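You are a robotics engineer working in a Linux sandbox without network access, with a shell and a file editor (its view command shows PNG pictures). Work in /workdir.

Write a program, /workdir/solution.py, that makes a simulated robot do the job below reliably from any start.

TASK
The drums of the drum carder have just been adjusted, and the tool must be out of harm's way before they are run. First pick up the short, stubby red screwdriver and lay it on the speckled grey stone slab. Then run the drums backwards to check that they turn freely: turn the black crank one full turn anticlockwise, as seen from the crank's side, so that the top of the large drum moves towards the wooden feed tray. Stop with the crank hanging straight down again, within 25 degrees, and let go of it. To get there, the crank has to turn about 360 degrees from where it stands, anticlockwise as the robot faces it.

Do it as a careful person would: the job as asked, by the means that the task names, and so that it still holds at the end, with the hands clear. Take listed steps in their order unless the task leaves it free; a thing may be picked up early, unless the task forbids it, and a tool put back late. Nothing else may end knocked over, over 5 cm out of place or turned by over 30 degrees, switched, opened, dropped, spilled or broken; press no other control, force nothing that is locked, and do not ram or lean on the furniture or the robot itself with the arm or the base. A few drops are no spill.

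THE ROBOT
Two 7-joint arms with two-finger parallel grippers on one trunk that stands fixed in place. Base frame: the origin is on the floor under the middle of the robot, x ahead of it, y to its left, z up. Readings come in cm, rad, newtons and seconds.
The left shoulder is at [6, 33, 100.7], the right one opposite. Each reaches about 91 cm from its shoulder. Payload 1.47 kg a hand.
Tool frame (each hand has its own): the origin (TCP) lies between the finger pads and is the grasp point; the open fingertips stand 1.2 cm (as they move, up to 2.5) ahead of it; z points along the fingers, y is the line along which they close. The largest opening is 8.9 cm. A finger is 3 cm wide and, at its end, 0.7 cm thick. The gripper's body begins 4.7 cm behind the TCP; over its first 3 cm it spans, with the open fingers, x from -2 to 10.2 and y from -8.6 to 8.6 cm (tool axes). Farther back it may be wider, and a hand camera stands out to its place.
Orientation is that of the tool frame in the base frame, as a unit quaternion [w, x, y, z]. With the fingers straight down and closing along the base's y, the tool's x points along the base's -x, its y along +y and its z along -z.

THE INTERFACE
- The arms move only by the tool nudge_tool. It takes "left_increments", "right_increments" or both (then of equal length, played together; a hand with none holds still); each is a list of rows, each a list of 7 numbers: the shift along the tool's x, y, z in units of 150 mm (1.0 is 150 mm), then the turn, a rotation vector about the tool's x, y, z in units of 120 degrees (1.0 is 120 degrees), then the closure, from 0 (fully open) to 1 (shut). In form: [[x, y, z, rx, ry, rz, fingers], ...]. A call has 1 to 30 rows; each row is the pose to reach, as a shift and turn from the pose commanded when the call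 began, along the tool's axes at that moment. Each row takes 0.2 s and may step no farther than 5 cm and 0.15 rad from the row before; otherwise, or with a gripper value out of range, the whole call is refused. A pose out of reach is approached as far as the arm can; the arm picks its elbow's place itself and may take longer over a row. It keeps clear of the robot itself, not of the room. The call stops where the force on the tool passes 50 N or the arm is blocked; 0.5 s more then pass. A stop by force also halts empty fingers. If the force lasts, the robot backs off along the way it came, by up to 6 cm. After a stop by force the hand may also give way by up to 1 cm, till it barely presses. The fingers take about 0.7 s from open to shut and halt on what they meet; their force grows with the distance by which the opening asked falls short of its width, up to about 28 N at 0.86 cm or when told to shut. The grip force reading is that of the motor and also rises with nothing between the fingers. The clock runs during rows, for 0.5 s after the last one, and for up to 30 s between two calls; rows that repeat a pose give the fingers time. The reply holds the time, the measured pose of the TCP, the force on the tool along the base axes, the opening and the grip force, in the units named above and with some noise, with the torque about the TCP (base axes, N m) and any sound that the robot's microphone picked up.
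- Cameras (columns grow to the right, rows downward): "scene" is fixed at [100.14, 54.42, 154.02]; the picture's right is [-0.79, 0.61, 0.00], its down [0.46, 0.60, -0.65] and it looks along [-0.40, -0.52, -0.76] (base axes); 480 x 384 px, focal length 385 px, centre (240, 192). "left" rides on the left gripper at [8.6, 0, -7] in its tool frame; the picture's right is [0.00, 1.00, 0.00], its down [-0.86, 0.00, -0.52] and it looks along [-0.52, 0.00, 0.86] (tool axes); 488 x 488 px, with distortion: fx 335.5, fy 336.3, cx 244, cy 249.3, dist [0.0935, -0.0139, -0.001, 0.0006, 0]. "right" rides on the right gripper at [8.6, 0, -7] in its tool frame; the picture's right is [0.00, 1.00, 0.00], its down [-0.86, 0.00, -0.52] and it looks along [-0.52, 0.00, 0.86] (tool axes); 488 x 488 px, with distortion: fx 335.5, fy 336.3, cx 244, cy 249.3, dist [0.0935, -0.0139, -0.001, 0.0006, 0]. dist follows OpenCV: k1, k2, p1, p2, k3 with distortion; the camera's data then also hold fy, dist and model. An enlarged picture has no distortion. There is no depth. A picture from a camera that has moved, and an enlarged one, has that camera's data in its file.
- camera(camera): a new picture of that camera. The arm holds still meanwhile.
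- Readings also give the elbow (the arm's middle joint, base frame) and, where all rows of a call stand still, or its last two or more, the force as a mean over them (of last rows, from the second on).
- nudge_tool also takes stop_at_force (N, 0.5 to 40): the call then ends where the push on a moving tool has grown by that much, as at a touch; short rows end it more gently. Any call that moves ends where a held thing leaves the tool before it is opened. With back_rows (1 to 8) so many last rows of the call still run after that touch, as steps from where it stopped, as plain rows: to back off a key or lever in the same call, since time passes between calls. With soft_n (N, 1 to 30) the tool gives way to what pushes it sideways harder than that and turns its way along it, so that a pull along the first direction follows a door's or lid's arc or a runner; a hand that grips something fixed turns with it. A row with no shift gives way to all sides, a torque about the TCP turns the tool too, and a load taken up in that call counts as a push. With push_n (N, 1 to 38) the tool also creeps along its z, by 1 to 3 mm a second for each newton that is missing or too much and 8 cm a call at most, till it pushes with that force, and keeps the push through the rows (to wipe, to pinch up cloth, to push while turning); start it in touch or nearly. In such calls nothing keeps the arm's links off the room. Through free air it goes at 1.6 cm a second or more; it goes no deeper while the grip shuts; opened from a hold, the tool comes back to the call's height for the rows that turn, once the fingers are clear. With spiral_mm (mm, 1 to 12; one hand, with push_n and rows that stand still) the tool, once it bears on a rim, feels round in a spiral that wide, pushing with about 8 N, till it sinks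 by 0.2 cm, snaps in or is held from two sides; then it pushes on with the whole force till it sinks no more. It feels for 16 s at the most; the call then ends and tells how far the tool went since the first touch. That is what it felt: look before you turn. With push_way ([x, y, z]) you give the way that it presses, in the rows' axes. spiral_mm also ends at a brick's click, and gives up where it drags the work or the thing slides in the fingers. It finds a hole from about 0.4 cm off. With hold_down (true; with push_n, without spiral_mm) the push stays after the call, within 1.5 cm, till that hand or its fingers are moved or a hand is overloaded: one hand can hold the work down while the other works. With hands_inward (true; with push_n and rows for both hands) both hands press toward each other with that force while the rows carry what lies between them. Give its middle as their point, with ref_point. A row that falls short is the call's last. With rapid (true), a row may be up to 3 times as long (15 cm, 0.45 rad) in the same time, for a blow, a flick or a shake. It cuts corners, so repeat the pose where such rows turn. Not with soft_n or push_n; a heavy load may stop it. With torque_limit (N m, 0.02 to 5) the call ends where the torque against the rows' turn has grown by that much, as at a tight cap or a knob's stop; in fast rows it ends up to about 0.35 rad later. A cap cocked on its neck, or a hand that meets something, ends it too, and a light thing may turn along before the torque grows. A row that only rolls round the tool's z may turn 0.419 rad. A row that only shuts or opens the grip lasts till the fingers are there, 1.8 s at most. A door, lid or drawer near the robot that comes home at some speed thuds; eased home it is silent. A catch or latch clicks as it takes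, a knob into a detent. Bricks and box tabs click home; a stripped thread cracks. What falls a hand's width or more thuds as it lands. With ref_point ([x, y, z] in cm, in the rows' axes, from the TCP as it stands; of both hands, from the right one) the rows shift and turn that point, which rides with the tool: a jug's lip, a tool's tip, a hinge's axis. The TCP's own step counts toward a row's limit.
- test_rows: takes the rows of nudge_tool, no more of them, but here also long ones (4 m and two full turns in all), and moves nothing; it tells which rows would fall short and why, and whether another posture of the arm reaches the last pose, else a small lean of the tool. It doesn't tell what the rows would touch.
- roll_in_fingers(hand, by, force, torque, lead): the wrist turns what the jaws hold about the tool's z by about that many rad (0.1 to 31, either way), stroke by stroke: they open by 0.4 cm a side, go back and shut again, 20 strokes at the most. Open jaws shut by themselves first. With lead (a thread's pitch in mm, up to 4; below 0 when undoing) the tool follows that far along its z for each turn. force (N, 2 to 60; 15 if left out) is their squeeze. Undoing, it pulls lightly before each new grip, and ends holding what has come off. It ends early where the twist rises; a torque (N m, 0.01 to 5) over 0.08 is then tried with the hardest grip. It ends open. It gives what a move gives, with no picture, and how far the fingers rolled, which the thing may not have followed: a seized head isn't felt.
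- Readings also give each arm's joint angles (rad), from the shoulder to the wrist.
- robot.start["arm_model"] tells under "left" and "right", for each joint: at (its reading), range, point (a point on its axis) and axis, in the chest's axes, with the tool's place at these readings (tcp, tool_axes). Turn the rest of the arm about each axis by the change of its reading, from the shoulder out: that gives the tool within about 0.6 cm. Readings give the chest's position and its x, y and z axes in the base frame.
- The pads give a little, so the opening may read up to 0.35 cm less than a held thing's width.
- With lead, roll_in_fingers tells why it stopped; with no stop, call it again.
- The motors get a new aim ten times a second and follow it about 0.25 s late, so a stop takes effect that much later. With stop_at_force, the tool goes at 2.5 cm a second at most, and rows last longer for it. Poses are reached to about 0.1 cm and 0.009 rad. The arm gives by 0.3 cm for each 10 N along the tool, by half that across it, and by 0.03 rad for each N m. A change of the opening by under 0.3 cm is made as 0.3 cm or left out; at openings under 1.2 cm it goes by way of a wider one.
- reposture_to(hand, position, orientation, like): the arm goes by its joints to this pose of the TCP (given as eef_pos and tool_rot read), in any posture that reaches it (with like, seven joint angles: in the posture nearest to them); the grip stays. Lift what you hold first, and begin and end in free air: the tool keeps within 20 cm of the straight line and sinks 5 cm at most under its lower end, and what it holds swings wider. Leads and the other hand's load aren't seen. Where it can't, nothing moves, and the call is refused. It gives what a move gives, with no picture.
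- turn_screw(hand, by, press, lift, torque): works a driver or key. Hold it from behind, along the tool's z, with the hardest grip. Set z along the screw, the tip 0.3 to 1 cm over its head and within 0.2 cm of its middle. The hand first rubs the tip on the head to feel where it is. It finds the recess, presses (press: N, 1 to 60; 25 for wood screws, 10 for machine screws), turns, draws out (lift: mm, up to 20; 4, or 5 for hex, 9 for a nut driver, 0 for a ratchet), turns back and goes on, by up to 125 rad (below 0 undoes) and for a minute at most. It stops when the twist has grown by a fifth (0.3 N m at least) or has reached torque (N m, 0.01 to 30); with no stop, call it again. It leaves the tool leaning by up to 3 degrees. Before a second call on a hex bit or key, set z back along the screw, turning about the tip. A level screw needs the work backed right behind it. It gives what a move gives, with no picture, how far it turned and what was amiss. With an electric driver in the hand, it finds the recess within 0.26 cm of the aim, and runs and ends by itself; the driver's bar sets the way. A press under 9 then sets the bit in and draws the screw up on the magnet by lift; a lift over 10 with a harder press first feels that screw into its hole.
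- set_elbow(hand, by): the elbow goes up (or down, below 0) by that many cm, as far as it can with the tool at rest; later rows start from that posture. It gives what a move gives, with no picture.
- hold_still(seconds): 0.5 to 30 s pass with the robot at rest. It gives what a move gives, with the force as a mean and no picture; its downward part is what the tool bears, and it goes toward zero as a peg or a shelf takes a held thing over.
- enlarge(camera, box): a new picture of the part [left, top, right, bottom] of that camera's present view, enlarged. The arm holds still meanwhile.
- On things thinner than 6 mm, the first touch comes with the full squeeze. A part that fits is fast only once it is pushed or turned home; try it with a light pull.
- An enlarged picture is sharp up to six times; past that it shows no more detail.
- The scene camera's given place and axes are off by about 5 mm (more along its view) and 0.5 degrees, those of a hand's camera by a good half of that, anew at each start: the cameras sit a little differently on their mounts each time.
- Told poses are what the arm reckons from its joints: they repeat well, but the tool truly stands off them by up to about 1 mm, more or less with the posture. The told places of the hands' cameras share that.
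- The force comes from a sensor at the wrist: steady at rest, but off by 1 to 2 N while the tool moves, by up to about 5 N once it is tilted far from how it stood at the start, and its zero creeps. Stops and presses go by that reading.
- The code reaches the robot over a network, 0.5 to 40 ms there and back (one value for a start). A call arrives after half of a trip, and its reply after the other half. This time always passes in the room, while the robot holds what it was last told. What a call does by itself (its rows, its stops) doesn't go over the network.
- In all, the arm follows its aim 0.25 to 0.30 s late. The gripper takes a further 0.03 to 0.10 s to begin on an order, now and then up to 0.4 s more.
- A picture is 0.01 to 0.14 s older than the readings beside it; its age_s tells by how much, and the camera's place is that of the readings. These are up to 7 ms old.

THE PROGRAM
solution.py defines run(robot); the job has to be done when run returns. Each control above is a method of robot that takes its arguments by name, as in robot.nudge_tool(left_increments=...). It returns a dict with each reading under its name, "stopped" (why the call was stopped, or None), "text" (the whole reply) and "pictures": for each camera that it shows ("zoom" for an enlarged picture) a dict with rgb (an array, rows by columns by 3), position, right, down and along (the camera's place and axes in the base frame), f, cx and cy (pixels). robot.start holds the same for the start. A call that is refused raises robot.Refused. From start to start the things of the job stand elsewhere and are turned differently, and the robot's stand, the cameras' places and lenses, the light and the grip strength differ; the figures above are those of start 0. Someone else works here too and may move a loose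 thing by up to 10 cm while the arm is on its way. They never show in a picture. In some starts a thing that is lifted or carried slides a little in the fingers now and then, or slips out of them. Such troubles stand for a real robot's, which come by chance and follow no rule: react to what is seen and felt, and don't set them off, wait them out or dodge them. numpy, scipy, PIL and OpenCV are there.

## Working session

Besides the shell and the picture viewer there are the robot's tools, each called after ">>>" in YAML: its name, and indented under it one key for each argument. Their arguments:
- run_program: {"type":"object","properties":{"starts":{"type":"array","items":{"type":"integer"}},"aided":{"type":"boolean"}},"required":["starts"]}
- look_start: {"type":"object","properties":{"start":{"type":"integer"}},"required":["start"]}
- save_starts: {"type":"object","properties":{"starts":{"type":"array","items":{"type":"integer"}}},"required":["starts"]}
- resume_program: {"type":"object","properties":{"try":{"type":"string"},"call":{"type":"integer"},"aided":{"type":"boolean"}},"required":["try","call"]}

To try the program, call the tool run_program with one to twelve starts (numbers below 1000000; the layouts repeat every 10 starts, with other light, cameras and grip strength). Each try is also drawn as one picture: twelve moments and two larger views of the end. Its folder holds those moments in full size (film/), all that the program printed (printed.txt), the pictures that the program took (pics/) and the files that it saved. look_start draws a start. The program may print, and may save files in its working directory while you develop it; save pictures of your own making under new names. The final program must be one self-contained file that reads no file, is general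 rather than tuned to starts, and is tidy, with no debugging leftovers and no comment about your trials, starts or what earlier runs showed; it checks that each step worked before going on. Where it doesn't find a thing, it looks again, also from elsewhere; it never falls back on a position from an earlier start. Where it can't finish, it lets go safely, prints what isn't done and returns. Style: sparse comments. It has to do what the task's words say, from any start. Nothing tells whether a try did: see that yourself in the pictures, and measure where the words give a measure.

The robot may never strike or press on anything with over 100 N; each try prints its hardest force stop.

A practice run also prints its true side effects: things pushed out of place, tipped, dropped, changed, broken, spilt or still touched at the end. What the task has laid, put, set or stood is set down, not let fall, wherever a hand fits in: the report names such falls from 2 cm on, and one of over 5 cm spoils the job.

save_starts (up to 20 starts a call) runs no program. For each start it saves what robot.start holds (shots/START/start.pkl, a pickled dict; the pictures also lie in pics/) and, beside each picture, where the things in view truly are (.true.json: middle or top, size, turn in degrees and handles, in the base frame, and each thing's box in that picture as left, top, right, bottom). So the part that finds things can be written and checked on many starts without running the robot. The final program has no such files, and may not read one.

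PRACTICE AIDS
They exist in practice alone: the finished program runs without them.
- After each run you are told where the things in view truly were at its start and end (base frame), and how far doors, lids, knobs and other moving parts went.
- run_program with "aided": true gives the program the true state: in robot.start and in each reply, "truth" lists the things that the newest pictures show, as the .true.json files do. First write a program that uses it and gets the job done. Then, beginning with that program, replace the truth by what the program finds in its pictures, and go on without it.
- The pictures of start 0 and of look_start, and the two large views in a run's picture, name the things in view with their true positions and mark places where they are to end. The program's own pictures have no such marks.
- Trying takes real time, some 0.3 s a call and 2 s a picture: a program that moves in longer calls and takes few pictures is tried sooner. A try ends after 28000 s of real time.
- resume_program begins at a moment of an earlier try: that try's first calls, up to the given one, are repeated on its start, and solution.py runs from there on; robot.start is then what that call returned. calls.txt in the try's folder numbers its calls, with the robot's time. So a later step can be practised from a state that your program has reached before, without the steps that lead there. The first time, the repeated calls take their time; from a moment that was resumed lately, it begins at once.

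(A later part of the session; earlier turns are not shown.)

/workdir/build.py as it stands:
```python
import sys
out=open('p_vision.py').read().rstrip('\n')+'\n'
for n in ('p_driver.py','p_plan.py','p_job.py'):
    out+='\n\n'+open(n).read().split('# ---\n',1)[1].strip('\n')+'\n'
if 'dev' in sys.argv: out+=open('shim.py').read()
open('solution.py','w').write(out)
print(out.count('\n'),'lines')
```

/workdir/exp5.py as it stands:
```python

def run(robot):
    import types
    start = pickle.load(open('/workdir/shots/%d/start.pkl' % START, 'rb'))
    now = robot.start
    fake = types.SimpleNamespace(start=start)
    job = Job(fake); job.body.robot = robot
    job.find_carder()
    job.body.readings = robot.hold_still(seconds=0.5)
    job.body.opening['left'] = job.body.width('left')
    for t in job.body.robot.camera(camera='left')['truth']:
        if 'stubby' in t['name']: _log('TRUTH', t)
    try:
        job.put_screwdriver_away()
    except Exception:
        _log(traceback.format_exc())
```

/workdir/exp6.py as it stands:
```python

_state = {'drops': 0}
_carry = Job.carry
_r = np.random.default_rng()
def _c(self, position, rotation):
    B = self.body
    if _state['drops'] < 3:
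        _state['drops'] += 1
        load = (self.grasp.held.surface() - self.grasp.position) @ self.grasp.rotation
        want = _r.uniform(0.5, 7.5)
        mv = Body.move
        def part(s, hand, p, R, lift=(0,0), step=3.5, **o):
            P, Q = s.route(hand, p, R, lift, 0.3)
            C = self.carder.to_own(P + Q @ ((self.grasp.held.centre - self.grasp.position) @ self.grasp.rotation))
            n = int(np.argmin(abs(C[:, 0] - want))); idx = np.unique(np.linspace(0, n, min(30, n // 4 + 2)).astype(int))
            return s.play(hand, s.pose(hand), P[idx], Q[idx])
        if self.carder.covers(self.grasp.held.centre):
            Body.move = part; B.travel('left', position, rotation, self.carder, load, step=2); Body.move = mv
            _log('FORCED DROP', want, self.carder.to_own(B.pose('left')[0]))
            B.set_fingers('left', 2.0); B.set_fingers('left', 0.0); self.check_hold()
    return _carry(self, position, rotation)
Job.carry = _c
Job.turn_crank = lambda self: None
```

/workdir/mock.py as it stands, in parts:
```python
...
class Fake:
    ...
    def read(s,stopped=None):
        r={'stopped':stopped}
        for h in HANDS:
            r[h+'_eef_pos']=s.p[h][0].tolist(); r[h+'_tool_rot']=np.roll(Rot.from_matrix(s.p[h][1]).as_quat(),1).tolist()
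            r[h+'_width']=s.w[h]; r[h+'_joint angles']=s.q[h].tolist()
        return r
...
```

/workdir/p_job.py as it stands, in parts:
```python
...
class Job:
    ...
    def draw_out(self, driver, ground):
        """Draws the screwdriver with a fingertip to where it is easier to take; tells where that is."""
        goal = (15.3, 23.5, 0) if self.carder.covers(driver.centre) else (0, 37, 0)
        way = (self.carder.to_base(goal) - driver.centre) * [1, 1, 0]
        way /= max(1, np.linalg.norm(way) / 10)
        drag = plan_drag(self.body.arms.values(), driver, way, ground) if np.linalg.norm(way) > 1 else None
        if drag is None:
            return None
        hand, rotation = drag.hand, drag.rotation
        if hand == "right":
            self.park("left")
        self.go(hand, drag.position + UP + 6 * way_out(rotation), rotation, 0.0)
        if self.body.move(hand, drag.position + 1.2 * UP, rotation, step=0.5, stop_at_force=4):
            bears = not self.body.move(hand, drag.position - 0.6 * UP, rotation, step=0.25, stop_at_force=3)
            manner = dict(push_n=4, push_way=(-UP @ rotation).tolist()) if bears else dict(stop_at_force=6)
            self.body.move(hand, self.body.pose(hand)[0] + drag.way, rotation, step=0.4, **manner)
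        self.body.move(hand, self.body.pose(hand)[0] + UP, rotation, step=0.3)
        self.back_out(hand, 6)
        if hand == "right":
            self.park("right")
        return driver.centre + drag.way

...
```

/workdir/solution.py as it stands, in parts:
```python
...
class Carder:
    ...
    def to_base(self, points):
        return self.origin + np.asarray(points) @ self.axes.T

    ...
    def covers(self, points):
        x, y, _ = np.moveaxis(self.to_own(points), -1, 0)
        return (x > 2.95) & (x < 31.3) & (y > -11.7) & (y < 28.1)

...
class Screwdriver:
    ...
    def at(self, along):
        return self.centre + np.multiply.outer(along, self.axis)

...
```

```bash
cd /workdir && cut -c1-200 runs/033_start23/log.txt | head -70
```

```text
best_fit  -> (C[[53.01 -8.39 80.07] -44.85], ., 0.98)
slab_middle  -> [58.25 19.8  81.67]
TRUTH {'name': 'stubby screwdriver', 'centre': [73.0, 2.7, 85.9], 'size': [9.5, 3.1, 2.7], 'yaw': 63.0, 'tilt': 180, 'foot_top_z': [84.6, 87.3]}
   229.8 l n1 [ 72.77   7.22 101.07] err 0.04 w 0.0 F [0.1, -0.2, -0.3]  q [-0.2  0.5  0.6] 
view 1 left TRUE stubby [73.0, 2.7, 85.9] yaw 63.0 tilt 180 TRUE granit [59.8, 20.3, 80.8] yaw 2.0 tilt 0
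best_fit  -> (C[[53.03 -8.4  79.97] -44.83], ., 0.96)
fit_handle  -> (D[[72.96  2.75 85.9 ] own [ 6.28 21.96  5.93] yaw 242.9 pitch -0.0], 0.08)
plan_grasp  -> None
plan_drag  -> DR[left way [9.02 1.54 0.  ] z [ 0.65 -0.22 -0.73] at [ 6.14 21.94  9.67] sc 5.5]
   236.3 l n9 [72.3   6.5  95.36] err 0.06 w 0.0 F [0.0, -0.2, -0.2]  q [-0.2  0.6  0.6] 
   239.3 l n12 [72.85  2.83 90.85] err 0.11 w 0.0 F [0.1, -0.2, -0.4] 4 q [-0.1  0.7  0.5] 
   241.2 l n8 [72.85  2.83 89.05] err 0.79 w 0.0 F [0.3, -0.4, 0.5] 3 q [-0.1  0.8  0.5] stopped in row 7 (left hand): the force on the tool changed by as much as was asked; the commanded pose now lie
   244.2 l n12 [76.79  0.05 89.83] err 0.03 w 0.0 F [-1.5, 0.1, 4.5]  q [0.1 0.9 0.5] 
   246.9 l n11 [80.36 -2.46 89.83] err 0.05 w 0.0 F [-1.2, 0.4, 4.1]  q [0.2 1.1 0.4] 
   248.3 l n4 [80.37 -2.42 90.85] err 0.41 w 0.0 F [0.1, 0.0, -0.1]  q [0.2 1.1 0.4] 
   249.5 l n3 [79.85  1.24 95.16] err 0.13 w 0.0 F [0.0, -0.2, -0.5]  q [0.1 1.  0.4] 
draw_out  -> [80.45 -2.52 85.9 ]
   251.8 l n9 [ 72.99   7.   100.97] err 0.08 w 0.0 F [0.4, -0.1, -0.5]  q [-0.2  0.5  0.6] 
view 2 left TRUE stubby [79.6, -2.3, 85.9] yaw 91.0 tilt 180 TRUE granit [59.8, 20.3, 80.8] yaw 2.0 tilt 0
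fit_handle  -> (D[[79.69 -2.15 85.9 ] own [14.51 23.23  5.93] yaw 271.2 pitch -0.0], 0.13)
plan_grasp  -> G[1.5 w4.6 s1 2.4 [57. -6.  5.] hold 0.11 sc 5.23]
draw_out  -> None
   258.1 l n13 [78.28  0.77 93.88] err 0.05 w 0.0 F [0.3, -0.3, -0.5]  q [-0.2  1.2  0.9] 
   259.9 l n4 [78.28  0.79 93.93] err 0.01 w 4.6 F [0.3, -0.3, -0.3]  q [-0.2  1.2  0.9] 
view 3 left TRUE stubby [79.6, -2.3, 85.9] yaw 91.0 tilt 180 TRUE granit [59.8, 20.3, 80.8] yaw 2.0 tilt 0
fit_handle  -> (D[[79.73 -2.3  85.9 ] own [14.63 23.15  5.93] yaw 270.9 pitch -0.0], 0.17)
   262.5 l n10 [79.01 -1.61 89.7 ] err 0.05 w 4.6 F [0.4, -0.3, -0.2] 5 q [-0.1  1.3  0.9] 
view 4 left TRUE stubby [79.6, -2.3, 85.9] yaw 91.0 tilt 180 TRUE granit [59.8, 20.3, 80.8] yaw 2.0 tilt 0
fit_handle  -> (D[[79.72 -2.26 85.9 ] own [14.6  23.17  5.93] yaw 270.9 pitch -0.0], 0.15)
   264.2 l n5 [79.32 -2.6  87.78] err 0.06 w 4.6 F [0.2, -0.3, -0.2] 5 q [-0.   1.4  0.9] 
view 5 left TRUE stubby [79.6, -2.3, 85.9] yaw 91.0 tilt 180 TRUE granit [59.8, 20.3, 80.8] yaw 2.0 tilt 0
fit_handle  -> (D[[79.72 -2.29 85.9 ] own [14.62 23.15  5.93] yaw 270.8 pitch -0.0], 0.13)
   265.8 l n4 [79.34 -2.54 87.77] err 0.09 w 3.15 F [0.2, -0.6, 2.2]  q [-0.   1.4  0.9] 
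pick_up  -> True
   266.9 l n3 [78.77 -0.69 91.35] err 0.20 w 3.13 F [0.1, -0.4, -1.0]  q [-0.1  1.2  0.9] 
plan_laying  -> ([58.08 19.47 84.87], #, D[[58.25 19.8  83.  ] own [-16.17  23.68   3.03] yaw 276.2 pitch 0.0])
   lift (10, 2)
   268.4 l n11 [70.31  9.79 96.59] err 10.48 w 0.0 F [0.2, -0.3, -0.5]  q [-0.2  1.1  0.9] stopped in row 5 (left hand): the held thing left the tool; the commanded pose is now the measured one
   269.7 l n4 [77.68  2.36 97.13] err 0.02 w 0.0 F [0.2, 0.0, -0.3]  q [-0.2  1.1  0.9] 
lay_on_slab RAISED Slipped()
   271.5 l n4 [77.69  2.37 97.14] err 0.01 w 4.64 F [0.2, -0.1, -0.2]  q [-0.2  1.1  0.9] 
   273.0 l n5 [ 76.22   7.03 105.86] err 0.13 w 4.64 F [0.2, -0.3, -0.2]  q [-0.3  0.9  0.9] 
view 6 left TRUE stubby [77.6, 1.6, 85.9] yaw 119.0 tilt 120 TRUE granit [59.8, 20.3, 80.8] yaw 2.0 tilt 0
fit_handle  -> (D[[77.67  1.54 85.9 ] own [10.47 24.43  5.93] yaw 299.1 pitch -0.0], 0.06)
plan_grasp  -> None
plan_drag  -> DR[left way [ 4.79 -0.92  0.  ] z [ 0.62 -0.05 -0.78] at [12.07 23.89 10.2 ] sc 5.8]
   278.8 l n4 [ 76.14   6.95 105.8 ] err 0.12 w 0.0 F [0.2, -0.1, -0.1]  q [-0.3  0.9  0.9] 
   282.7 l n16 [77.59  2.33 96.66] err 0.04 w 0.0 F [-0.1, -0.1, -0.2]  q [0.1 0.8 0.4] 
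   285.7 l n12 [78.43  0.03 91.38] err 0.06 w 0.0 F [0.2, -0.1, 0.0] 4 q [0.1 0.9 0.4] 
   287.9 l n8 [78.43  0.03 89.58] err 0.56 w 0.0 F [-0.1, 0.1, 0.7] 3 q [0.1 0.9 0.4] stopped in row 8 (left hand): the force on the tool changed by as much as was asked; the commanded pose now lies o
   291.1 l n13 [81.22 -3.98 90.14] err 0.07 w 0.0 F [-1.1, 1.2, 4.6]  q [0.3 1.1 0.3] 
   292.6 l n4 [81.15 -3.99 91.14] err 0.44 w 0.0 F [0.1, -0.2, -0.1]  q [0.3 1.1 0.3] 
   293.9 l n3 [80.28 -1.74 96.18] err 0.08 w 0.0 F [0.0, -0.2, 0.2]  q [0.2 1.  0.3] 
draw_out  -> [80.42 -2.49 85.9 ]
   296.3 l n5 [ 72.97   7.03 100.97] err 0.03 w 0.0 F [0.2, 0.0, 0.0]  q [-0.2  0.5  0.7] 
view 7 left TRUE stubby [80.3, -2.4, 85.9] yaw 118.0 tilt 120 TRUE granit [59.8, 20.3, 80.8] yaw 2.0 tilt 0
fit_handle  -> (D[[80.38 -2.39 85.9 ] own [15.17 23.54  5.93] yaw 298.4 pitch -0.0], 0.10)
plan_grasp  -> G[1.5 w4.6 s1 4.3 [60. -0. -4.] hold 0.76 sc 5.37]
   302.0 l n7 [80.03 -0.99 93.46] err 0.04 w 0.0 F [0.1, -0.3, -0.3]  q [-0.2  1.1  0.9] 
   303.7 l n4 [80.02 -1.03 93.47] err 0.01 w 4.56 F [0.2, -0.3, -0.3]  q [-0.2  1.1  0.9] 
view 8 left TRUE stubby [80.3, -2.4, 85.9] yaw 118.0 tilt 120 TRUE granit [59.8, 20.3, 80.8] yaw 2.0 tilt 0
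fit_handle  -> (D[[80.39 -2.42 85.9 ] own [15.19 23.53  5.93] yaw 298.4 pitch -0.0], 0.08)
   306.4 l n10 [81.05 -3.21 89.31] err 0.07 w 4.56 F [0.1, -0.5, -0.1] 5 q [-0.1  1.3  0.9] 
view 9 left TRUE stubby [80.3, -2.4, 85.9] yaw 118.0 tilt 120 TRUE granit [59.8, 20.3, 80.8] yaw 2.0 tilt 0
fit_handle  -> (D[[80.37 -2.41 85.9 ] own [15.17 23.52  5.93] yaw 298.4 pitch -0.0], 0.07)
   308.0 l n5 [81.49 -4.2  87.41] err 0.06 w 4.56 F [0.1, -0.4, 0.3] 5 q [-0.   1.3  0.9] 
view 10 left TRUE stubby [80.3, -2.4, 85.9] yaw 118.0 tilt 120 TRUE granit [59.8, 20.3, 80.8] yaw 2.0 tilt 0
fit_handle  -> (D[[80.41 -2.41 85.9 ] own [15.2  23.55  5.93] yaw 298.3 pitch -0.0], 0.21)
   309.8 l n4 [81.51 -4.15 87.38] err 0.04 w 3.13 F [0.2, -0.2, -0.1]  q [-0.   1.3  0.9] 
pick_up  -> True
```

```bash
cd /workdir && python3 - <<'E'
s=open('p_job.py').read()
old='''        goal = (15.3, 23.5, 0) if self.carder.covers(driver.centre) else (0, 37, 0)
        way = (self.carder.to_base(goal) - driver.centre) * [1, 1, 0]
'''
new='''        goal = self.carder.to_base((15.3, 23.5, 0) if self.carder.covers(driver.centre) else (0, 37, 0))
        lengthwise = self.carder.axes[:, 0] * np.sign(driver.axis @ self.carder.axes[:, 0])
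        way = (goal + 2.5 * lengthwise - driver.at(2.5)) * [1, 1, 0]
'''
assert old in s
open('p_job.py','w').write(s.replace(old,new))
E
python3 build.py dev && (echo "START=23"; cat exp5.py) >> solution.py; grep -n camera runs/033_start23/calls.txt | tail -18 | cut -c1-60
```

```text
1327 lines
134:134 262.5 s camera
136:136 264.2 s camera
143:143 273.0 s camera
152:152 296.3 s camera
155:155 303.8 s camera
157:157 306.4 s camera
159:159 308.0 s camera
165:165 315.9 s camera
167:167 319.8 s camera
169:169 322.5 s camera
171:171 324.1 s camera
175:175 331.5 s camera
176:176 331.5 s camera
178:178 332.6 s camera
179:179 332.6 s camera
181:181 334.3 s camera
184:184 337.4 s camera
187:187 340.6 s camera
```

```bash
cd /workdir && sed -n 114,132p runs/033_start23/calls.txt | cut -c1-60
```

```text
114 224.0 s nudge_tool
115 226.4 s nudge_tool
116 226.4 s camera
117 229.0 s hold_still
118 229.0 s camera
119 229.8 s nudge_tool
120 229.8 s camera
121 236.3 s nudge_tool
122 239.3 s nudge_tool
123 241.2 s nudge_tool
124 244.2 s nudge_tool
125 246.9 s nudge_tool
126 248.3 s nudge_tool
127 249.5 s nudge_tool
128 251.8 s nudge_tool
129 251.8 s camera
130 258.1 s nudge_tool
131 259.9 s nudge_tool
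132 259.9 s camera
```

>>> resume_program:
  try: "033_start23"
  call: 129
  aided: true

```text
start 23: the program ran to its end; ended at 330 s after 43 calls; force stops 0; side effects: none; picture: runs/034_start23/film.png
truly, at the start (base frame, cm): stubby screwdriver middle [80.3, -2.8, 85.9], turned 135.0 degrees; granite slab middle [59.8, 20.3, 80.8], turned 2.0 degrees; crank middle [52.3, -8.6, 87.0], turned to 0.0 degrees (shut 0.0, open 360.0); yellow hold-down lever middle [46.6, -22.7, 88.8], turned to 0.0 degrees (shut 0.0, open 90.0); crank side rear block screw middle [53.8, -13.0, 93.2], turned to -0.0 degrees (shut 0.0, open 360.0); hold-down jaw middle [48.6, -20.6, 87.9], slid to -0.01 (shut -0.1, open 0.2); crank side bearing block middle [55.1, -11.6, 91.1], slid to -0.08 (shut -0.2, open 0.4); crank side front block screw middle [59.0, -7.8, 93.2], turned to -0.0 degrees (shut 0.0, open 360.0); ink pad middle [36.1, 34.0, 80.8], turned 135.0 degrees; crank grip middle [47.5, -5.8, 79.8], turned to 0.0 degrees (shut 0.0, open 360.0); large drum middle [64.7, -20.4, 90.0], turned to 0.0 degrees (shut 0.0, open 360.0); rear cap screw middle [63.5, -3.2, 92.9], turned to -0.0 degrees (shut 0.0, open 360.0); fibre guard middle [64.8, -4.3, 92.9], slid to 0.0 (shut 0.0, open 0.8); fibre guard screw middle [64.8, -4.5, 92.8], turned to -0.0 degrees (shut 0.0, open 360.0); front cap screw middle [68.3, 1.7, 92.9], turned to -0.0 degrees (shut 0.0, open 360.0); sponge middle [51.6, 46.0, 81.6]
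truly, at the end (base frame, cm): stubby screwdriver middle [58.3, 19.7, 82.9], turned 114.0 degrees; granite slab middle [59.8, 20.3, 80.8], turned 2.0 degrees; crank middle [52.3, -8.6, 87.0], turned to 0.6 degrees (shut 0.0, open 360.0); yellow hold-down lever middle [46.6, -22.7, 88.8], turned to 0.0 degrees (shut 0.0, open 90.0); hold-down jaw middle [48.6, -20.6, 87.9], slid to -0.01 (shut -0.1, open 0.2); large drum middle [64.7, -20.4, 90.0], turned to 0.6 degrees (shut 0.0, open 360.0); crank side bearing block middle [55.1, -11.6, 91.1], slid to -0.08 (shut -0.2, open 0.4); pulley side bearing block middle [74.0, -30.6, 91.1], slid to 0.01 (shut -0.2, open 0.4); crank side front block screw middle [59.0, -7.8, 93.2], turned to 0.0 degrees (shut 0.0, open 360.0); pulley side front block screw middle [77.9, -26.7, 93.2], turned to 0.0 degrees (shut 0.0, open 360.0); sponge middle [51.6, 46.0, 81.6]; fibre guard middle [64.8, -4.3, 92.9], slid to 0.0 (shut 0.0, open 0.8); ink pad middle [36.1, 34.0, 80.8], turned 135.0 degrees; drum carder middle [70.8, -14.7, 87.7], turned 135.0 degrees; small drum middle [75.3, -11.7, 88.9], turned to 0.1 degrees (shut 0.0, open 360.0)
truly, parts that move: crank turns from 0 (shut) to 360 (open) degrees: 0 at the start, 0 to 0.6 on the way, 0.6 at the end; yellow hold-down lever turns from 0 (shut) to 90 (open) degrees: 0 at the start, 0 to 0 on the way, 0 at the end; crank side rear block screw turns from 0 (shut) to 360 (open) degrees: -0 at the start, -0 to -0 on the way, -0 at the end; hold-down jaw slides from -1 (shut) to 2 (open) mm: -0.1 at the start, -0.1 to -0.1 on the way, -0.1 at the end; crank side bearing block slides from -2 (shut) to 4 (open) mm: -0.8 at the start, -0.8 to -0.8 on the way, -0.8 at the end; crank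 side front block screw turns from 0 (shut) to 360 (open) degrees: -0 at the start, -0 to -0 on the way, 0 at the end; crank grip turns from 0 (shut) to 360 (open) degrees: 0 at the start, 0 to 0 on the way, -0 at the end; large drum turns from 0 (shut) to 360 (open) degrees: 0 at the start, 0 to 0.6 on the way, 0.6 at the end
```

>>> resume_program:
  try: "032_start23"
  call: 84
  aided: true

```text
start 23: the program ran to its end; ended at 252 s after 63 calls; force stops 0; side effects: none; picture: runs/035_start23/film.png
truly, at the start (base frame, cm): stubby screwdriver middle [80.3, -2.8, 85.9], turned 135.0 degrees; granite slab middle [59.8, 20.3, 80.8], turned 2.0 degrees; crank middle [52.3, -8.6, 87.0], turned to 0.0 degrees (shut 0.0, open 360.0); yellow hold-down lever middle [46.6, -22.7, 88.8], turned to 0.0 degrees (shut 0.0, open 90.0); crank side rear block screw middle [53.8, -13.0, 93.2], turned to -0.0 degrees (shut 0.0, open 360.0); hold-down jaw middle [48.6, -20.6, 87.9], slid to -0.01 (shut -0.1, open 0.2); crank side bearing block middle [55.1, -11.6, 91.1], slid to -0.08 (shut -0.2, open 0.4); crank side front block screw middle [59.0, -7.8, 93.2], turned to -0.0 degrees (shut 0.0, open 360.0); ink pad middle [36.1, 34.0, 80.8], turned 135.0 degrees; crank grip middle [47.5, -5.8, 79.8], turned to 0.0 degrees (shut 0.0, open 360.0); large drum middle [64.7, -20.4, 90.0], turned to 0.0 degrees (shut 0.0, open 360.0); rear cap screw middle [63.5, -3.2, 92.9], turned to -0.0 degrees (shut 0.0, open 360.0); fibre guard middle [64.8, -4.3, 92.9], slid to 0.0 (shut 0.0, open 0.8); fibre guard screw middle [64.8, -4.5, 92.8], turned to -0.0 degrees (shut 0.0, open 360.0); front cap screw middle [68.3, 1.7, 92.9], turned to -0.0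 degrees (shut 0.0, open 360.0); sponge middle [51.6, 46.0, 81.6]
truly, at the end (base frame, cm): stubby screwdriver middle [58.3, 19.8, 82.9], turned -32.0 degrees; granite slab middle [59.8, 20.3, 80.8], turned 2.0 degrees; crank middle [52.3, -8.6, 87.0], turned to 0.4 degrees (shut 0.0, open 360.0); yellow hold-down lever middle [46.6, -22.7, 88.8], turned to 0.0 degrees (shut 0.0, open 90.0); hold-down jaw middle [48.6, -20.6, 87.9], slid to -0.01 (shut -0.1, open 0.2); large drum middle [64.7, -20.4, 90.0], turned to 0.4 degrees (shut 0.0, open 360.0); crank side bearing block middle [55.1, -11.6, 91.1], slid to -0.08 (shut -0.2, open 0.4); pulley side bearing block middle [74.0, -30.6, 91.1], slid to 0.01 (shut -0.2, open 0.4); crank side front block screw middle [59.0, -7.8, 93.2], turned to 0.0 degrees (shut 0.0, open 360.0); pulley side front block screw middle [77.9, -26.7, 93.2], turned to 0.0 degrees (shut 0.0, open 360.0); sponge middle [51.6, 46.0, 81.6]; fibre guard middle [64.8, -4.3, 92.9], slid to 0.0 (shut 0.0, open 0.8); ink pad middle [36.1, 34.0, 80.8], turned 135.0 degrees; drum carder middle [70.8, -14.7, 87.7], turned 135.0 degrees; small drum middle [75.3, -11.7, 88.9], turned to 0.1 degrees (shut 0.0, open 360.0)
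truly, parts that move: crank turns from 0 (shut) to 360 (open) degrees: 0 at the start, 0 to 0.4 on the way, 0.4 at the end; yellow hold-down lever turns from 0 (shut) to 90 (open) degrees: 0 at the start, 0 to 0 on the way, 0 at the end; crank side rear block screw turns from 0 (shut) to 360 (open) degrees: -0 at the start, -0 to -0 on the way, 0 at the end; hold-down jaw slides from -1 (shut) to 2 (open) mm: -0.1 at the start, -0.1 to -0.1 on the way, -0.1 at the end; crank side bearing block slides from -2 (shut) to 4 (open) mm: -0.8 at the start, -0.8 to -0.8 on the way, -0.8 at the end; crank side front block screw turns from 0 (shut) to 360 (open) degrees: -0 at the start, -0 to -0 on the way, 0 at the end; crank grip turns from 0 (shut) to 360 (open) degrees: 0 at the start, 0 to 0 on the way, -0 at the end; large drum turns from 0 (shut) to 360 (open) degrees: 0 at the start, 0 to 0.4 on the way, 0.4 at the end
```

```bash
cd /workdir && for r in $(ls -d runs/03[4-9]_start23); do echo == $r; grep -v "^   [0-9l]" $r/log.txt | cut -c1-170 | grep -v "carries\|slab_middle" | head -40; done
```

```text
== runs/034_start23
best_fit  -> (C[[53.01 -8.39 80.07] -44.85], ., 0.98)
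TRUTH {'name': 'stubby screwdriver', 'centre': [79.6, -2.3, 85.9], 'size': [9.5, 3.1, 2.7], 'yaw': 91.0, 'tilt': 180, 'foot_top_z': [84.6, 87.3]}
view 1 left TRUE stubby [79.6, -2.3, 85.9] yaw 91.0 tilt 180 TRUE granit [59.8, 20.3, 80.8] yaw 2.0 tilt 0
best_fit  -> (C[[53.04 -8.4  79.95] -44.81], ., 0.97)
fit_handle  -> (D[[79.69 -2.22 85.88] own [14.55 23.16  5.93] yaw 271.0 pitch -0.0], 0.14)
plan_grasp  -> G[1.5 w4.6 s1 2.4 [56. -6.  5.] hold 0.10 sc 5.17]
plan_drag  -> DR[left way [1.26 1.8  0.  ] z [ 0.5  -0.08 -0.86] at [12.8  21.06  8.76] sc 8.3]
draw_out  -> [81.86 -1.83 85.88]
view 2 left TRUE stubby [82.1, -2.4, 85.9] yaw 117.0 tilt 180 TRUE granit [59.8, 20.3, 80.8] yaw 2.0 tilt 0
fit_handle  -> (D[[82.14 -2.32 85.88] own [16.37 24.82  5.93] yaw 296.8 pitch -0.0], 0.13)
plan_grasp  -> None
plan_drag  -> DR[left way [-0.94 -0.53  0.  ] z [ 0.73  0.   -0.68] at [17.75 25.68  9.78] sc 6.8]
draw_out  -> [81.1  -2.04 85.88]
view 3 left TRUE stubby [80.9, -2.7, 85.9] yaw 114.0 tilt 180 TRUE granit [59.8, 20.3, 80.8] yaw 2.0 tilt 0
fit_handle  -> (D[[80.97 -2.55 85.88] own [15.69 23.83  5.93] yaw 294.3 pitch -0.0], 0.12)
plan_grasp  -> G[1.5 w4.6 s1 4.2 [60. -0.  0.] hold 0.74 sc 5.36]
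view 4 left TRUE stubby [80.9, -2.7, 85.9] yaw 114.0 tilt 180 TRUE granit [59.8, 20.3, 80.8] yaw 2.0 tilt 0
fit_handle  -> (D[[80.96 -2.75 85.88] own [15.83 23.69  5.93] yaw 293.9 pitch -0.0], 0.06)
view 5 left TRUE stubby [80.9, -2.7, 85.9] yaw 114.0 tilt 180 TRUE granit [59.8, 20.3, 80.8] yaw 2.0 tilt 0
fit_handle  -> (D[[81.03 -2.61 85.88] own [15.78 23.83  5.93] yaw 293.9 pitch -0.0], 0.06)
view 6 left TRUE stubby [80.9, -2.7, 85.9] yaw 114.0 tilt 180 TRUE granit [59.8, 20.3, 80.8] yaw 2.0 tilt 0
fit_handle  -> (D[[80.99 -2.72 85.88] own [15.83 23.72  5.93] yaw 293.8 pitch -0.0], 0.21)
pick_up  -> True
plan_laying  -> ([59.08 17.96 84.51], #, D[[58.25 19.8  83.  ] own [-16.17  23.67   3.05] yaw 294.5 pitch 0.0])
view 7 left TRUE stubby [58.2, 19.8, 87.0] yaw 115.0 tilt 180 TRUE granit [59.8, 20.3, 80.8] yaw 2.0 tilt 0
view 8 scene TRUE stubby [58.2, 19.8, 87.0] yaw 115.0 tilt 180 TRUE granit [59.8, 20.3, 80.8] yaw 2.0 tilt 0
view 9 left TRUE stubby [58.3, 19.8, 84.3] yaw 114.0 tilt 180 TRUE granit [59.8, 20.3, 80.8] yaw 2.0 tilt 0
view 10 left TRUE stubby [58.3, 19.7, 83.0] yaw 114.0 tilt 180 TRUE granit [59.8, 20.3, 80.8] yaw 2.0 tilt 0
lay_on_slab  -> [58.25 19.8  83.  ]
view 11 left TRUE stubby [58.3, 19.7, 82.9] yaw 114.0 tilt 180 TRUE granit [59.8, 20.3, 80.8] yaw 2.0 tilt 0
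fit_handle  -> (D[[58.35 19.69 82.88] own [-16.03  23.67   2.93] yaw 294.7 pitch -0.0], 0.10)
== runs/035_start23
best_fit  -> (C[[53.01 -8.39 80.07] -44.85], ., 0.98)
TRUTH {'name': 'stubby screwdriver', 'centre': [74.3, 3.6, 86.5], 'size': [9.5, 3.1, 2.7], 'yaw': 67.0, 'tilt': 60, 'foot_top_z': [83.9, 89.0]}
view 1 left TRUE stubby [74.3, 3.6, 86.5] yaw 67.0 tilt 60 TRUE granit [59.8, 20.3, 80.8] yaw 2.0 tilt 0
best_fit  -> (C[[53.07 -8.38 79.99] -44.86], ., 0.97)
fit_handle  -> (D[[74.43  3.64 86.4 ] own [ 6.66 23.59  6.42] yaw 246.3 pitch -7.2], 0.02)
plan_grasp  -> None
plan_drag  -> DR[left way [9.23 2.01 0.  ] z [ 0.89 -0.2  -0.4 ] at [ 4.29 23.87  9.67] sc 7.5]
draw_out  -> [82.39 -1.45 86.4 ]
view 2 left TRUE stubby [77.5, -1.1, 85.9] yaw 5.0 tilt 60 TRUE granit [59.8, 20.3, 80.8] yaw 2.0 tilt 0
fit_handle  -> (D[[77.51 -1.1  85.92] own [12.2  22.4   5.93] yaw 186.4 pitch -0.0], 0.23)
plan_grasp  -> G[1.5 w4.6 s-1 0.5 [-10. -16.   2.] hold 0.10 sc 5.33]
plan_drag  -> DR[left way [2.17 3.04 0.  ] z [ 0.47 -0.02 -0.88] at [11.28 21.02 10.2 ] sc 5.9]
draw_out  -> [81.2  -0.47 85.92]
view 3 left TRUE stubby [80.7, -1.5, 85.9] yaw -21.0 tilt 60 TRUE granit [59.8, 20.3, 80.8] yaw 2.0 tilt 0
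fit_handle  -> (D[[80.81 -1.41 85.92] own [14.75 24.51  5.93] yaw 159.8 pitch -0.0], 0.28)
fit_handle  -> (None, inf)
plan_grasp  -> G[1.5 w4.6 s-1 3.5 [-23.  -7.  -3.] hold 0.17 sc 4.91]
draw_out  -> None
view 4 left TRUE stubby [80.7, -1.5, 85.9] yaw -21.0 tilt 60 TRUE granit [59.8, 20.3, 80.8] yaw 2.0 tilt 0
fit_handle  -> (D[[80.67 -1.42 85.92] own [14.66 24.4   5.93] yaw 159.0 pitch -0.0], 0.11)
view 5 left TRUE stubby [80.7, -1.5, 85.9] yaw -21.0 tilt 60 TRUE granit [59.8, 20.3, 80.8] yaw 2.0 tilt 0
fit_handle  -> (D[[80.71 -1.4  85.92] own [14.68 24.44  5.93] yaw 159.3 pitch -0.0], 0.10)
view 6 left TRUE stubby [80.7, -1.5, 85.9] yaw -21.0 tilt 60 TRUE granit [59.8, 20.3, 80.8] yaw 2.0 tilt 0
fit_handle  -> (D[[80.73 -1.4  85.92] own [14.69 24.46  5.93] yaw 159.5 pitch -0.0], 0.09)
pick_up  -> True
lay_on_slab RAISED Slipped()
view 7 left TRUE stubby [80.0, -0.8, 85.9] yaw -30.0 tilt 60 TRUE granit [59.8, 20.3, 80.8] yaw 2.0 tilt 0
fit_handle  -> (D[[79.92 -0.72 85.92] own [13.63 24.37  5.93] yaw 150.4 pitch -0.0], 0.08)
plan_grasp  -> None
plan_drag  -> DR[left way [ 1.58 -0.21  0.  ] z [ 0.39  0.24 -0.89] at [11.35 24.92 10.05] sc 6.3]
draw_out  -> [80.89 -1.98 85.92]
view 8 left TRUE stubby [79.5, -2.0, 85.9] yaw -32.0 tilt 60 TRUE granit [59.8, 20.3, 80.8] yaw 2.0 tilt 0
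fit_handle  -> (D[[79.46 -1.92 85.92] own [14.15 23.19  5.93] yaw 147.8 pitch -0.0], 0.28)
plan_grasp  -> G[1.5 w4.6 s-1 2.7 [-23.  -9.  -0.] hold 0.37 sc 5.27]
view 9 left TRUE stubby [79.5, -2.0, 85.9] yaw -32.0 tilt 60 TRUE granit [59.8, 20.3, 80.8] yaw 2.0 tilt 0
fit_handle  -> (D[[79.42 -1.93 85.92] own [14.14 23.16  5.93] yaw 147.4 pitch -0.0], 0.16)
view 10 left TRUE stubby [79.5, -2.0, 85.9] yaw -32.0 tilt 60 TRUE granit [59.8, 20.3, 80.8] yaw 2.0 tilt 0
fit_handle  -> (D[[79.43 -1.94 85.92] own [14.15 23.16  5.93] yaw 147.8 pitch -0.0], 0.15)
view 11 left TRUE stubby [79.5, -2.0, 85.9] yaw -32.0 tilt 60 TRUE granit [59.8, 20.3, 80.8] yaw 2.0 tilt 0
fit_handle  -> (D[[79.43 -1.96 85.92] own [14.16 23.14  5.93] yaw 147.6 pitch -0.0], 0.14)
```

```bash
cd /workdir && python3 build.py dev && cat exp6.py >> solution.py
```

```text
1327 lines
```

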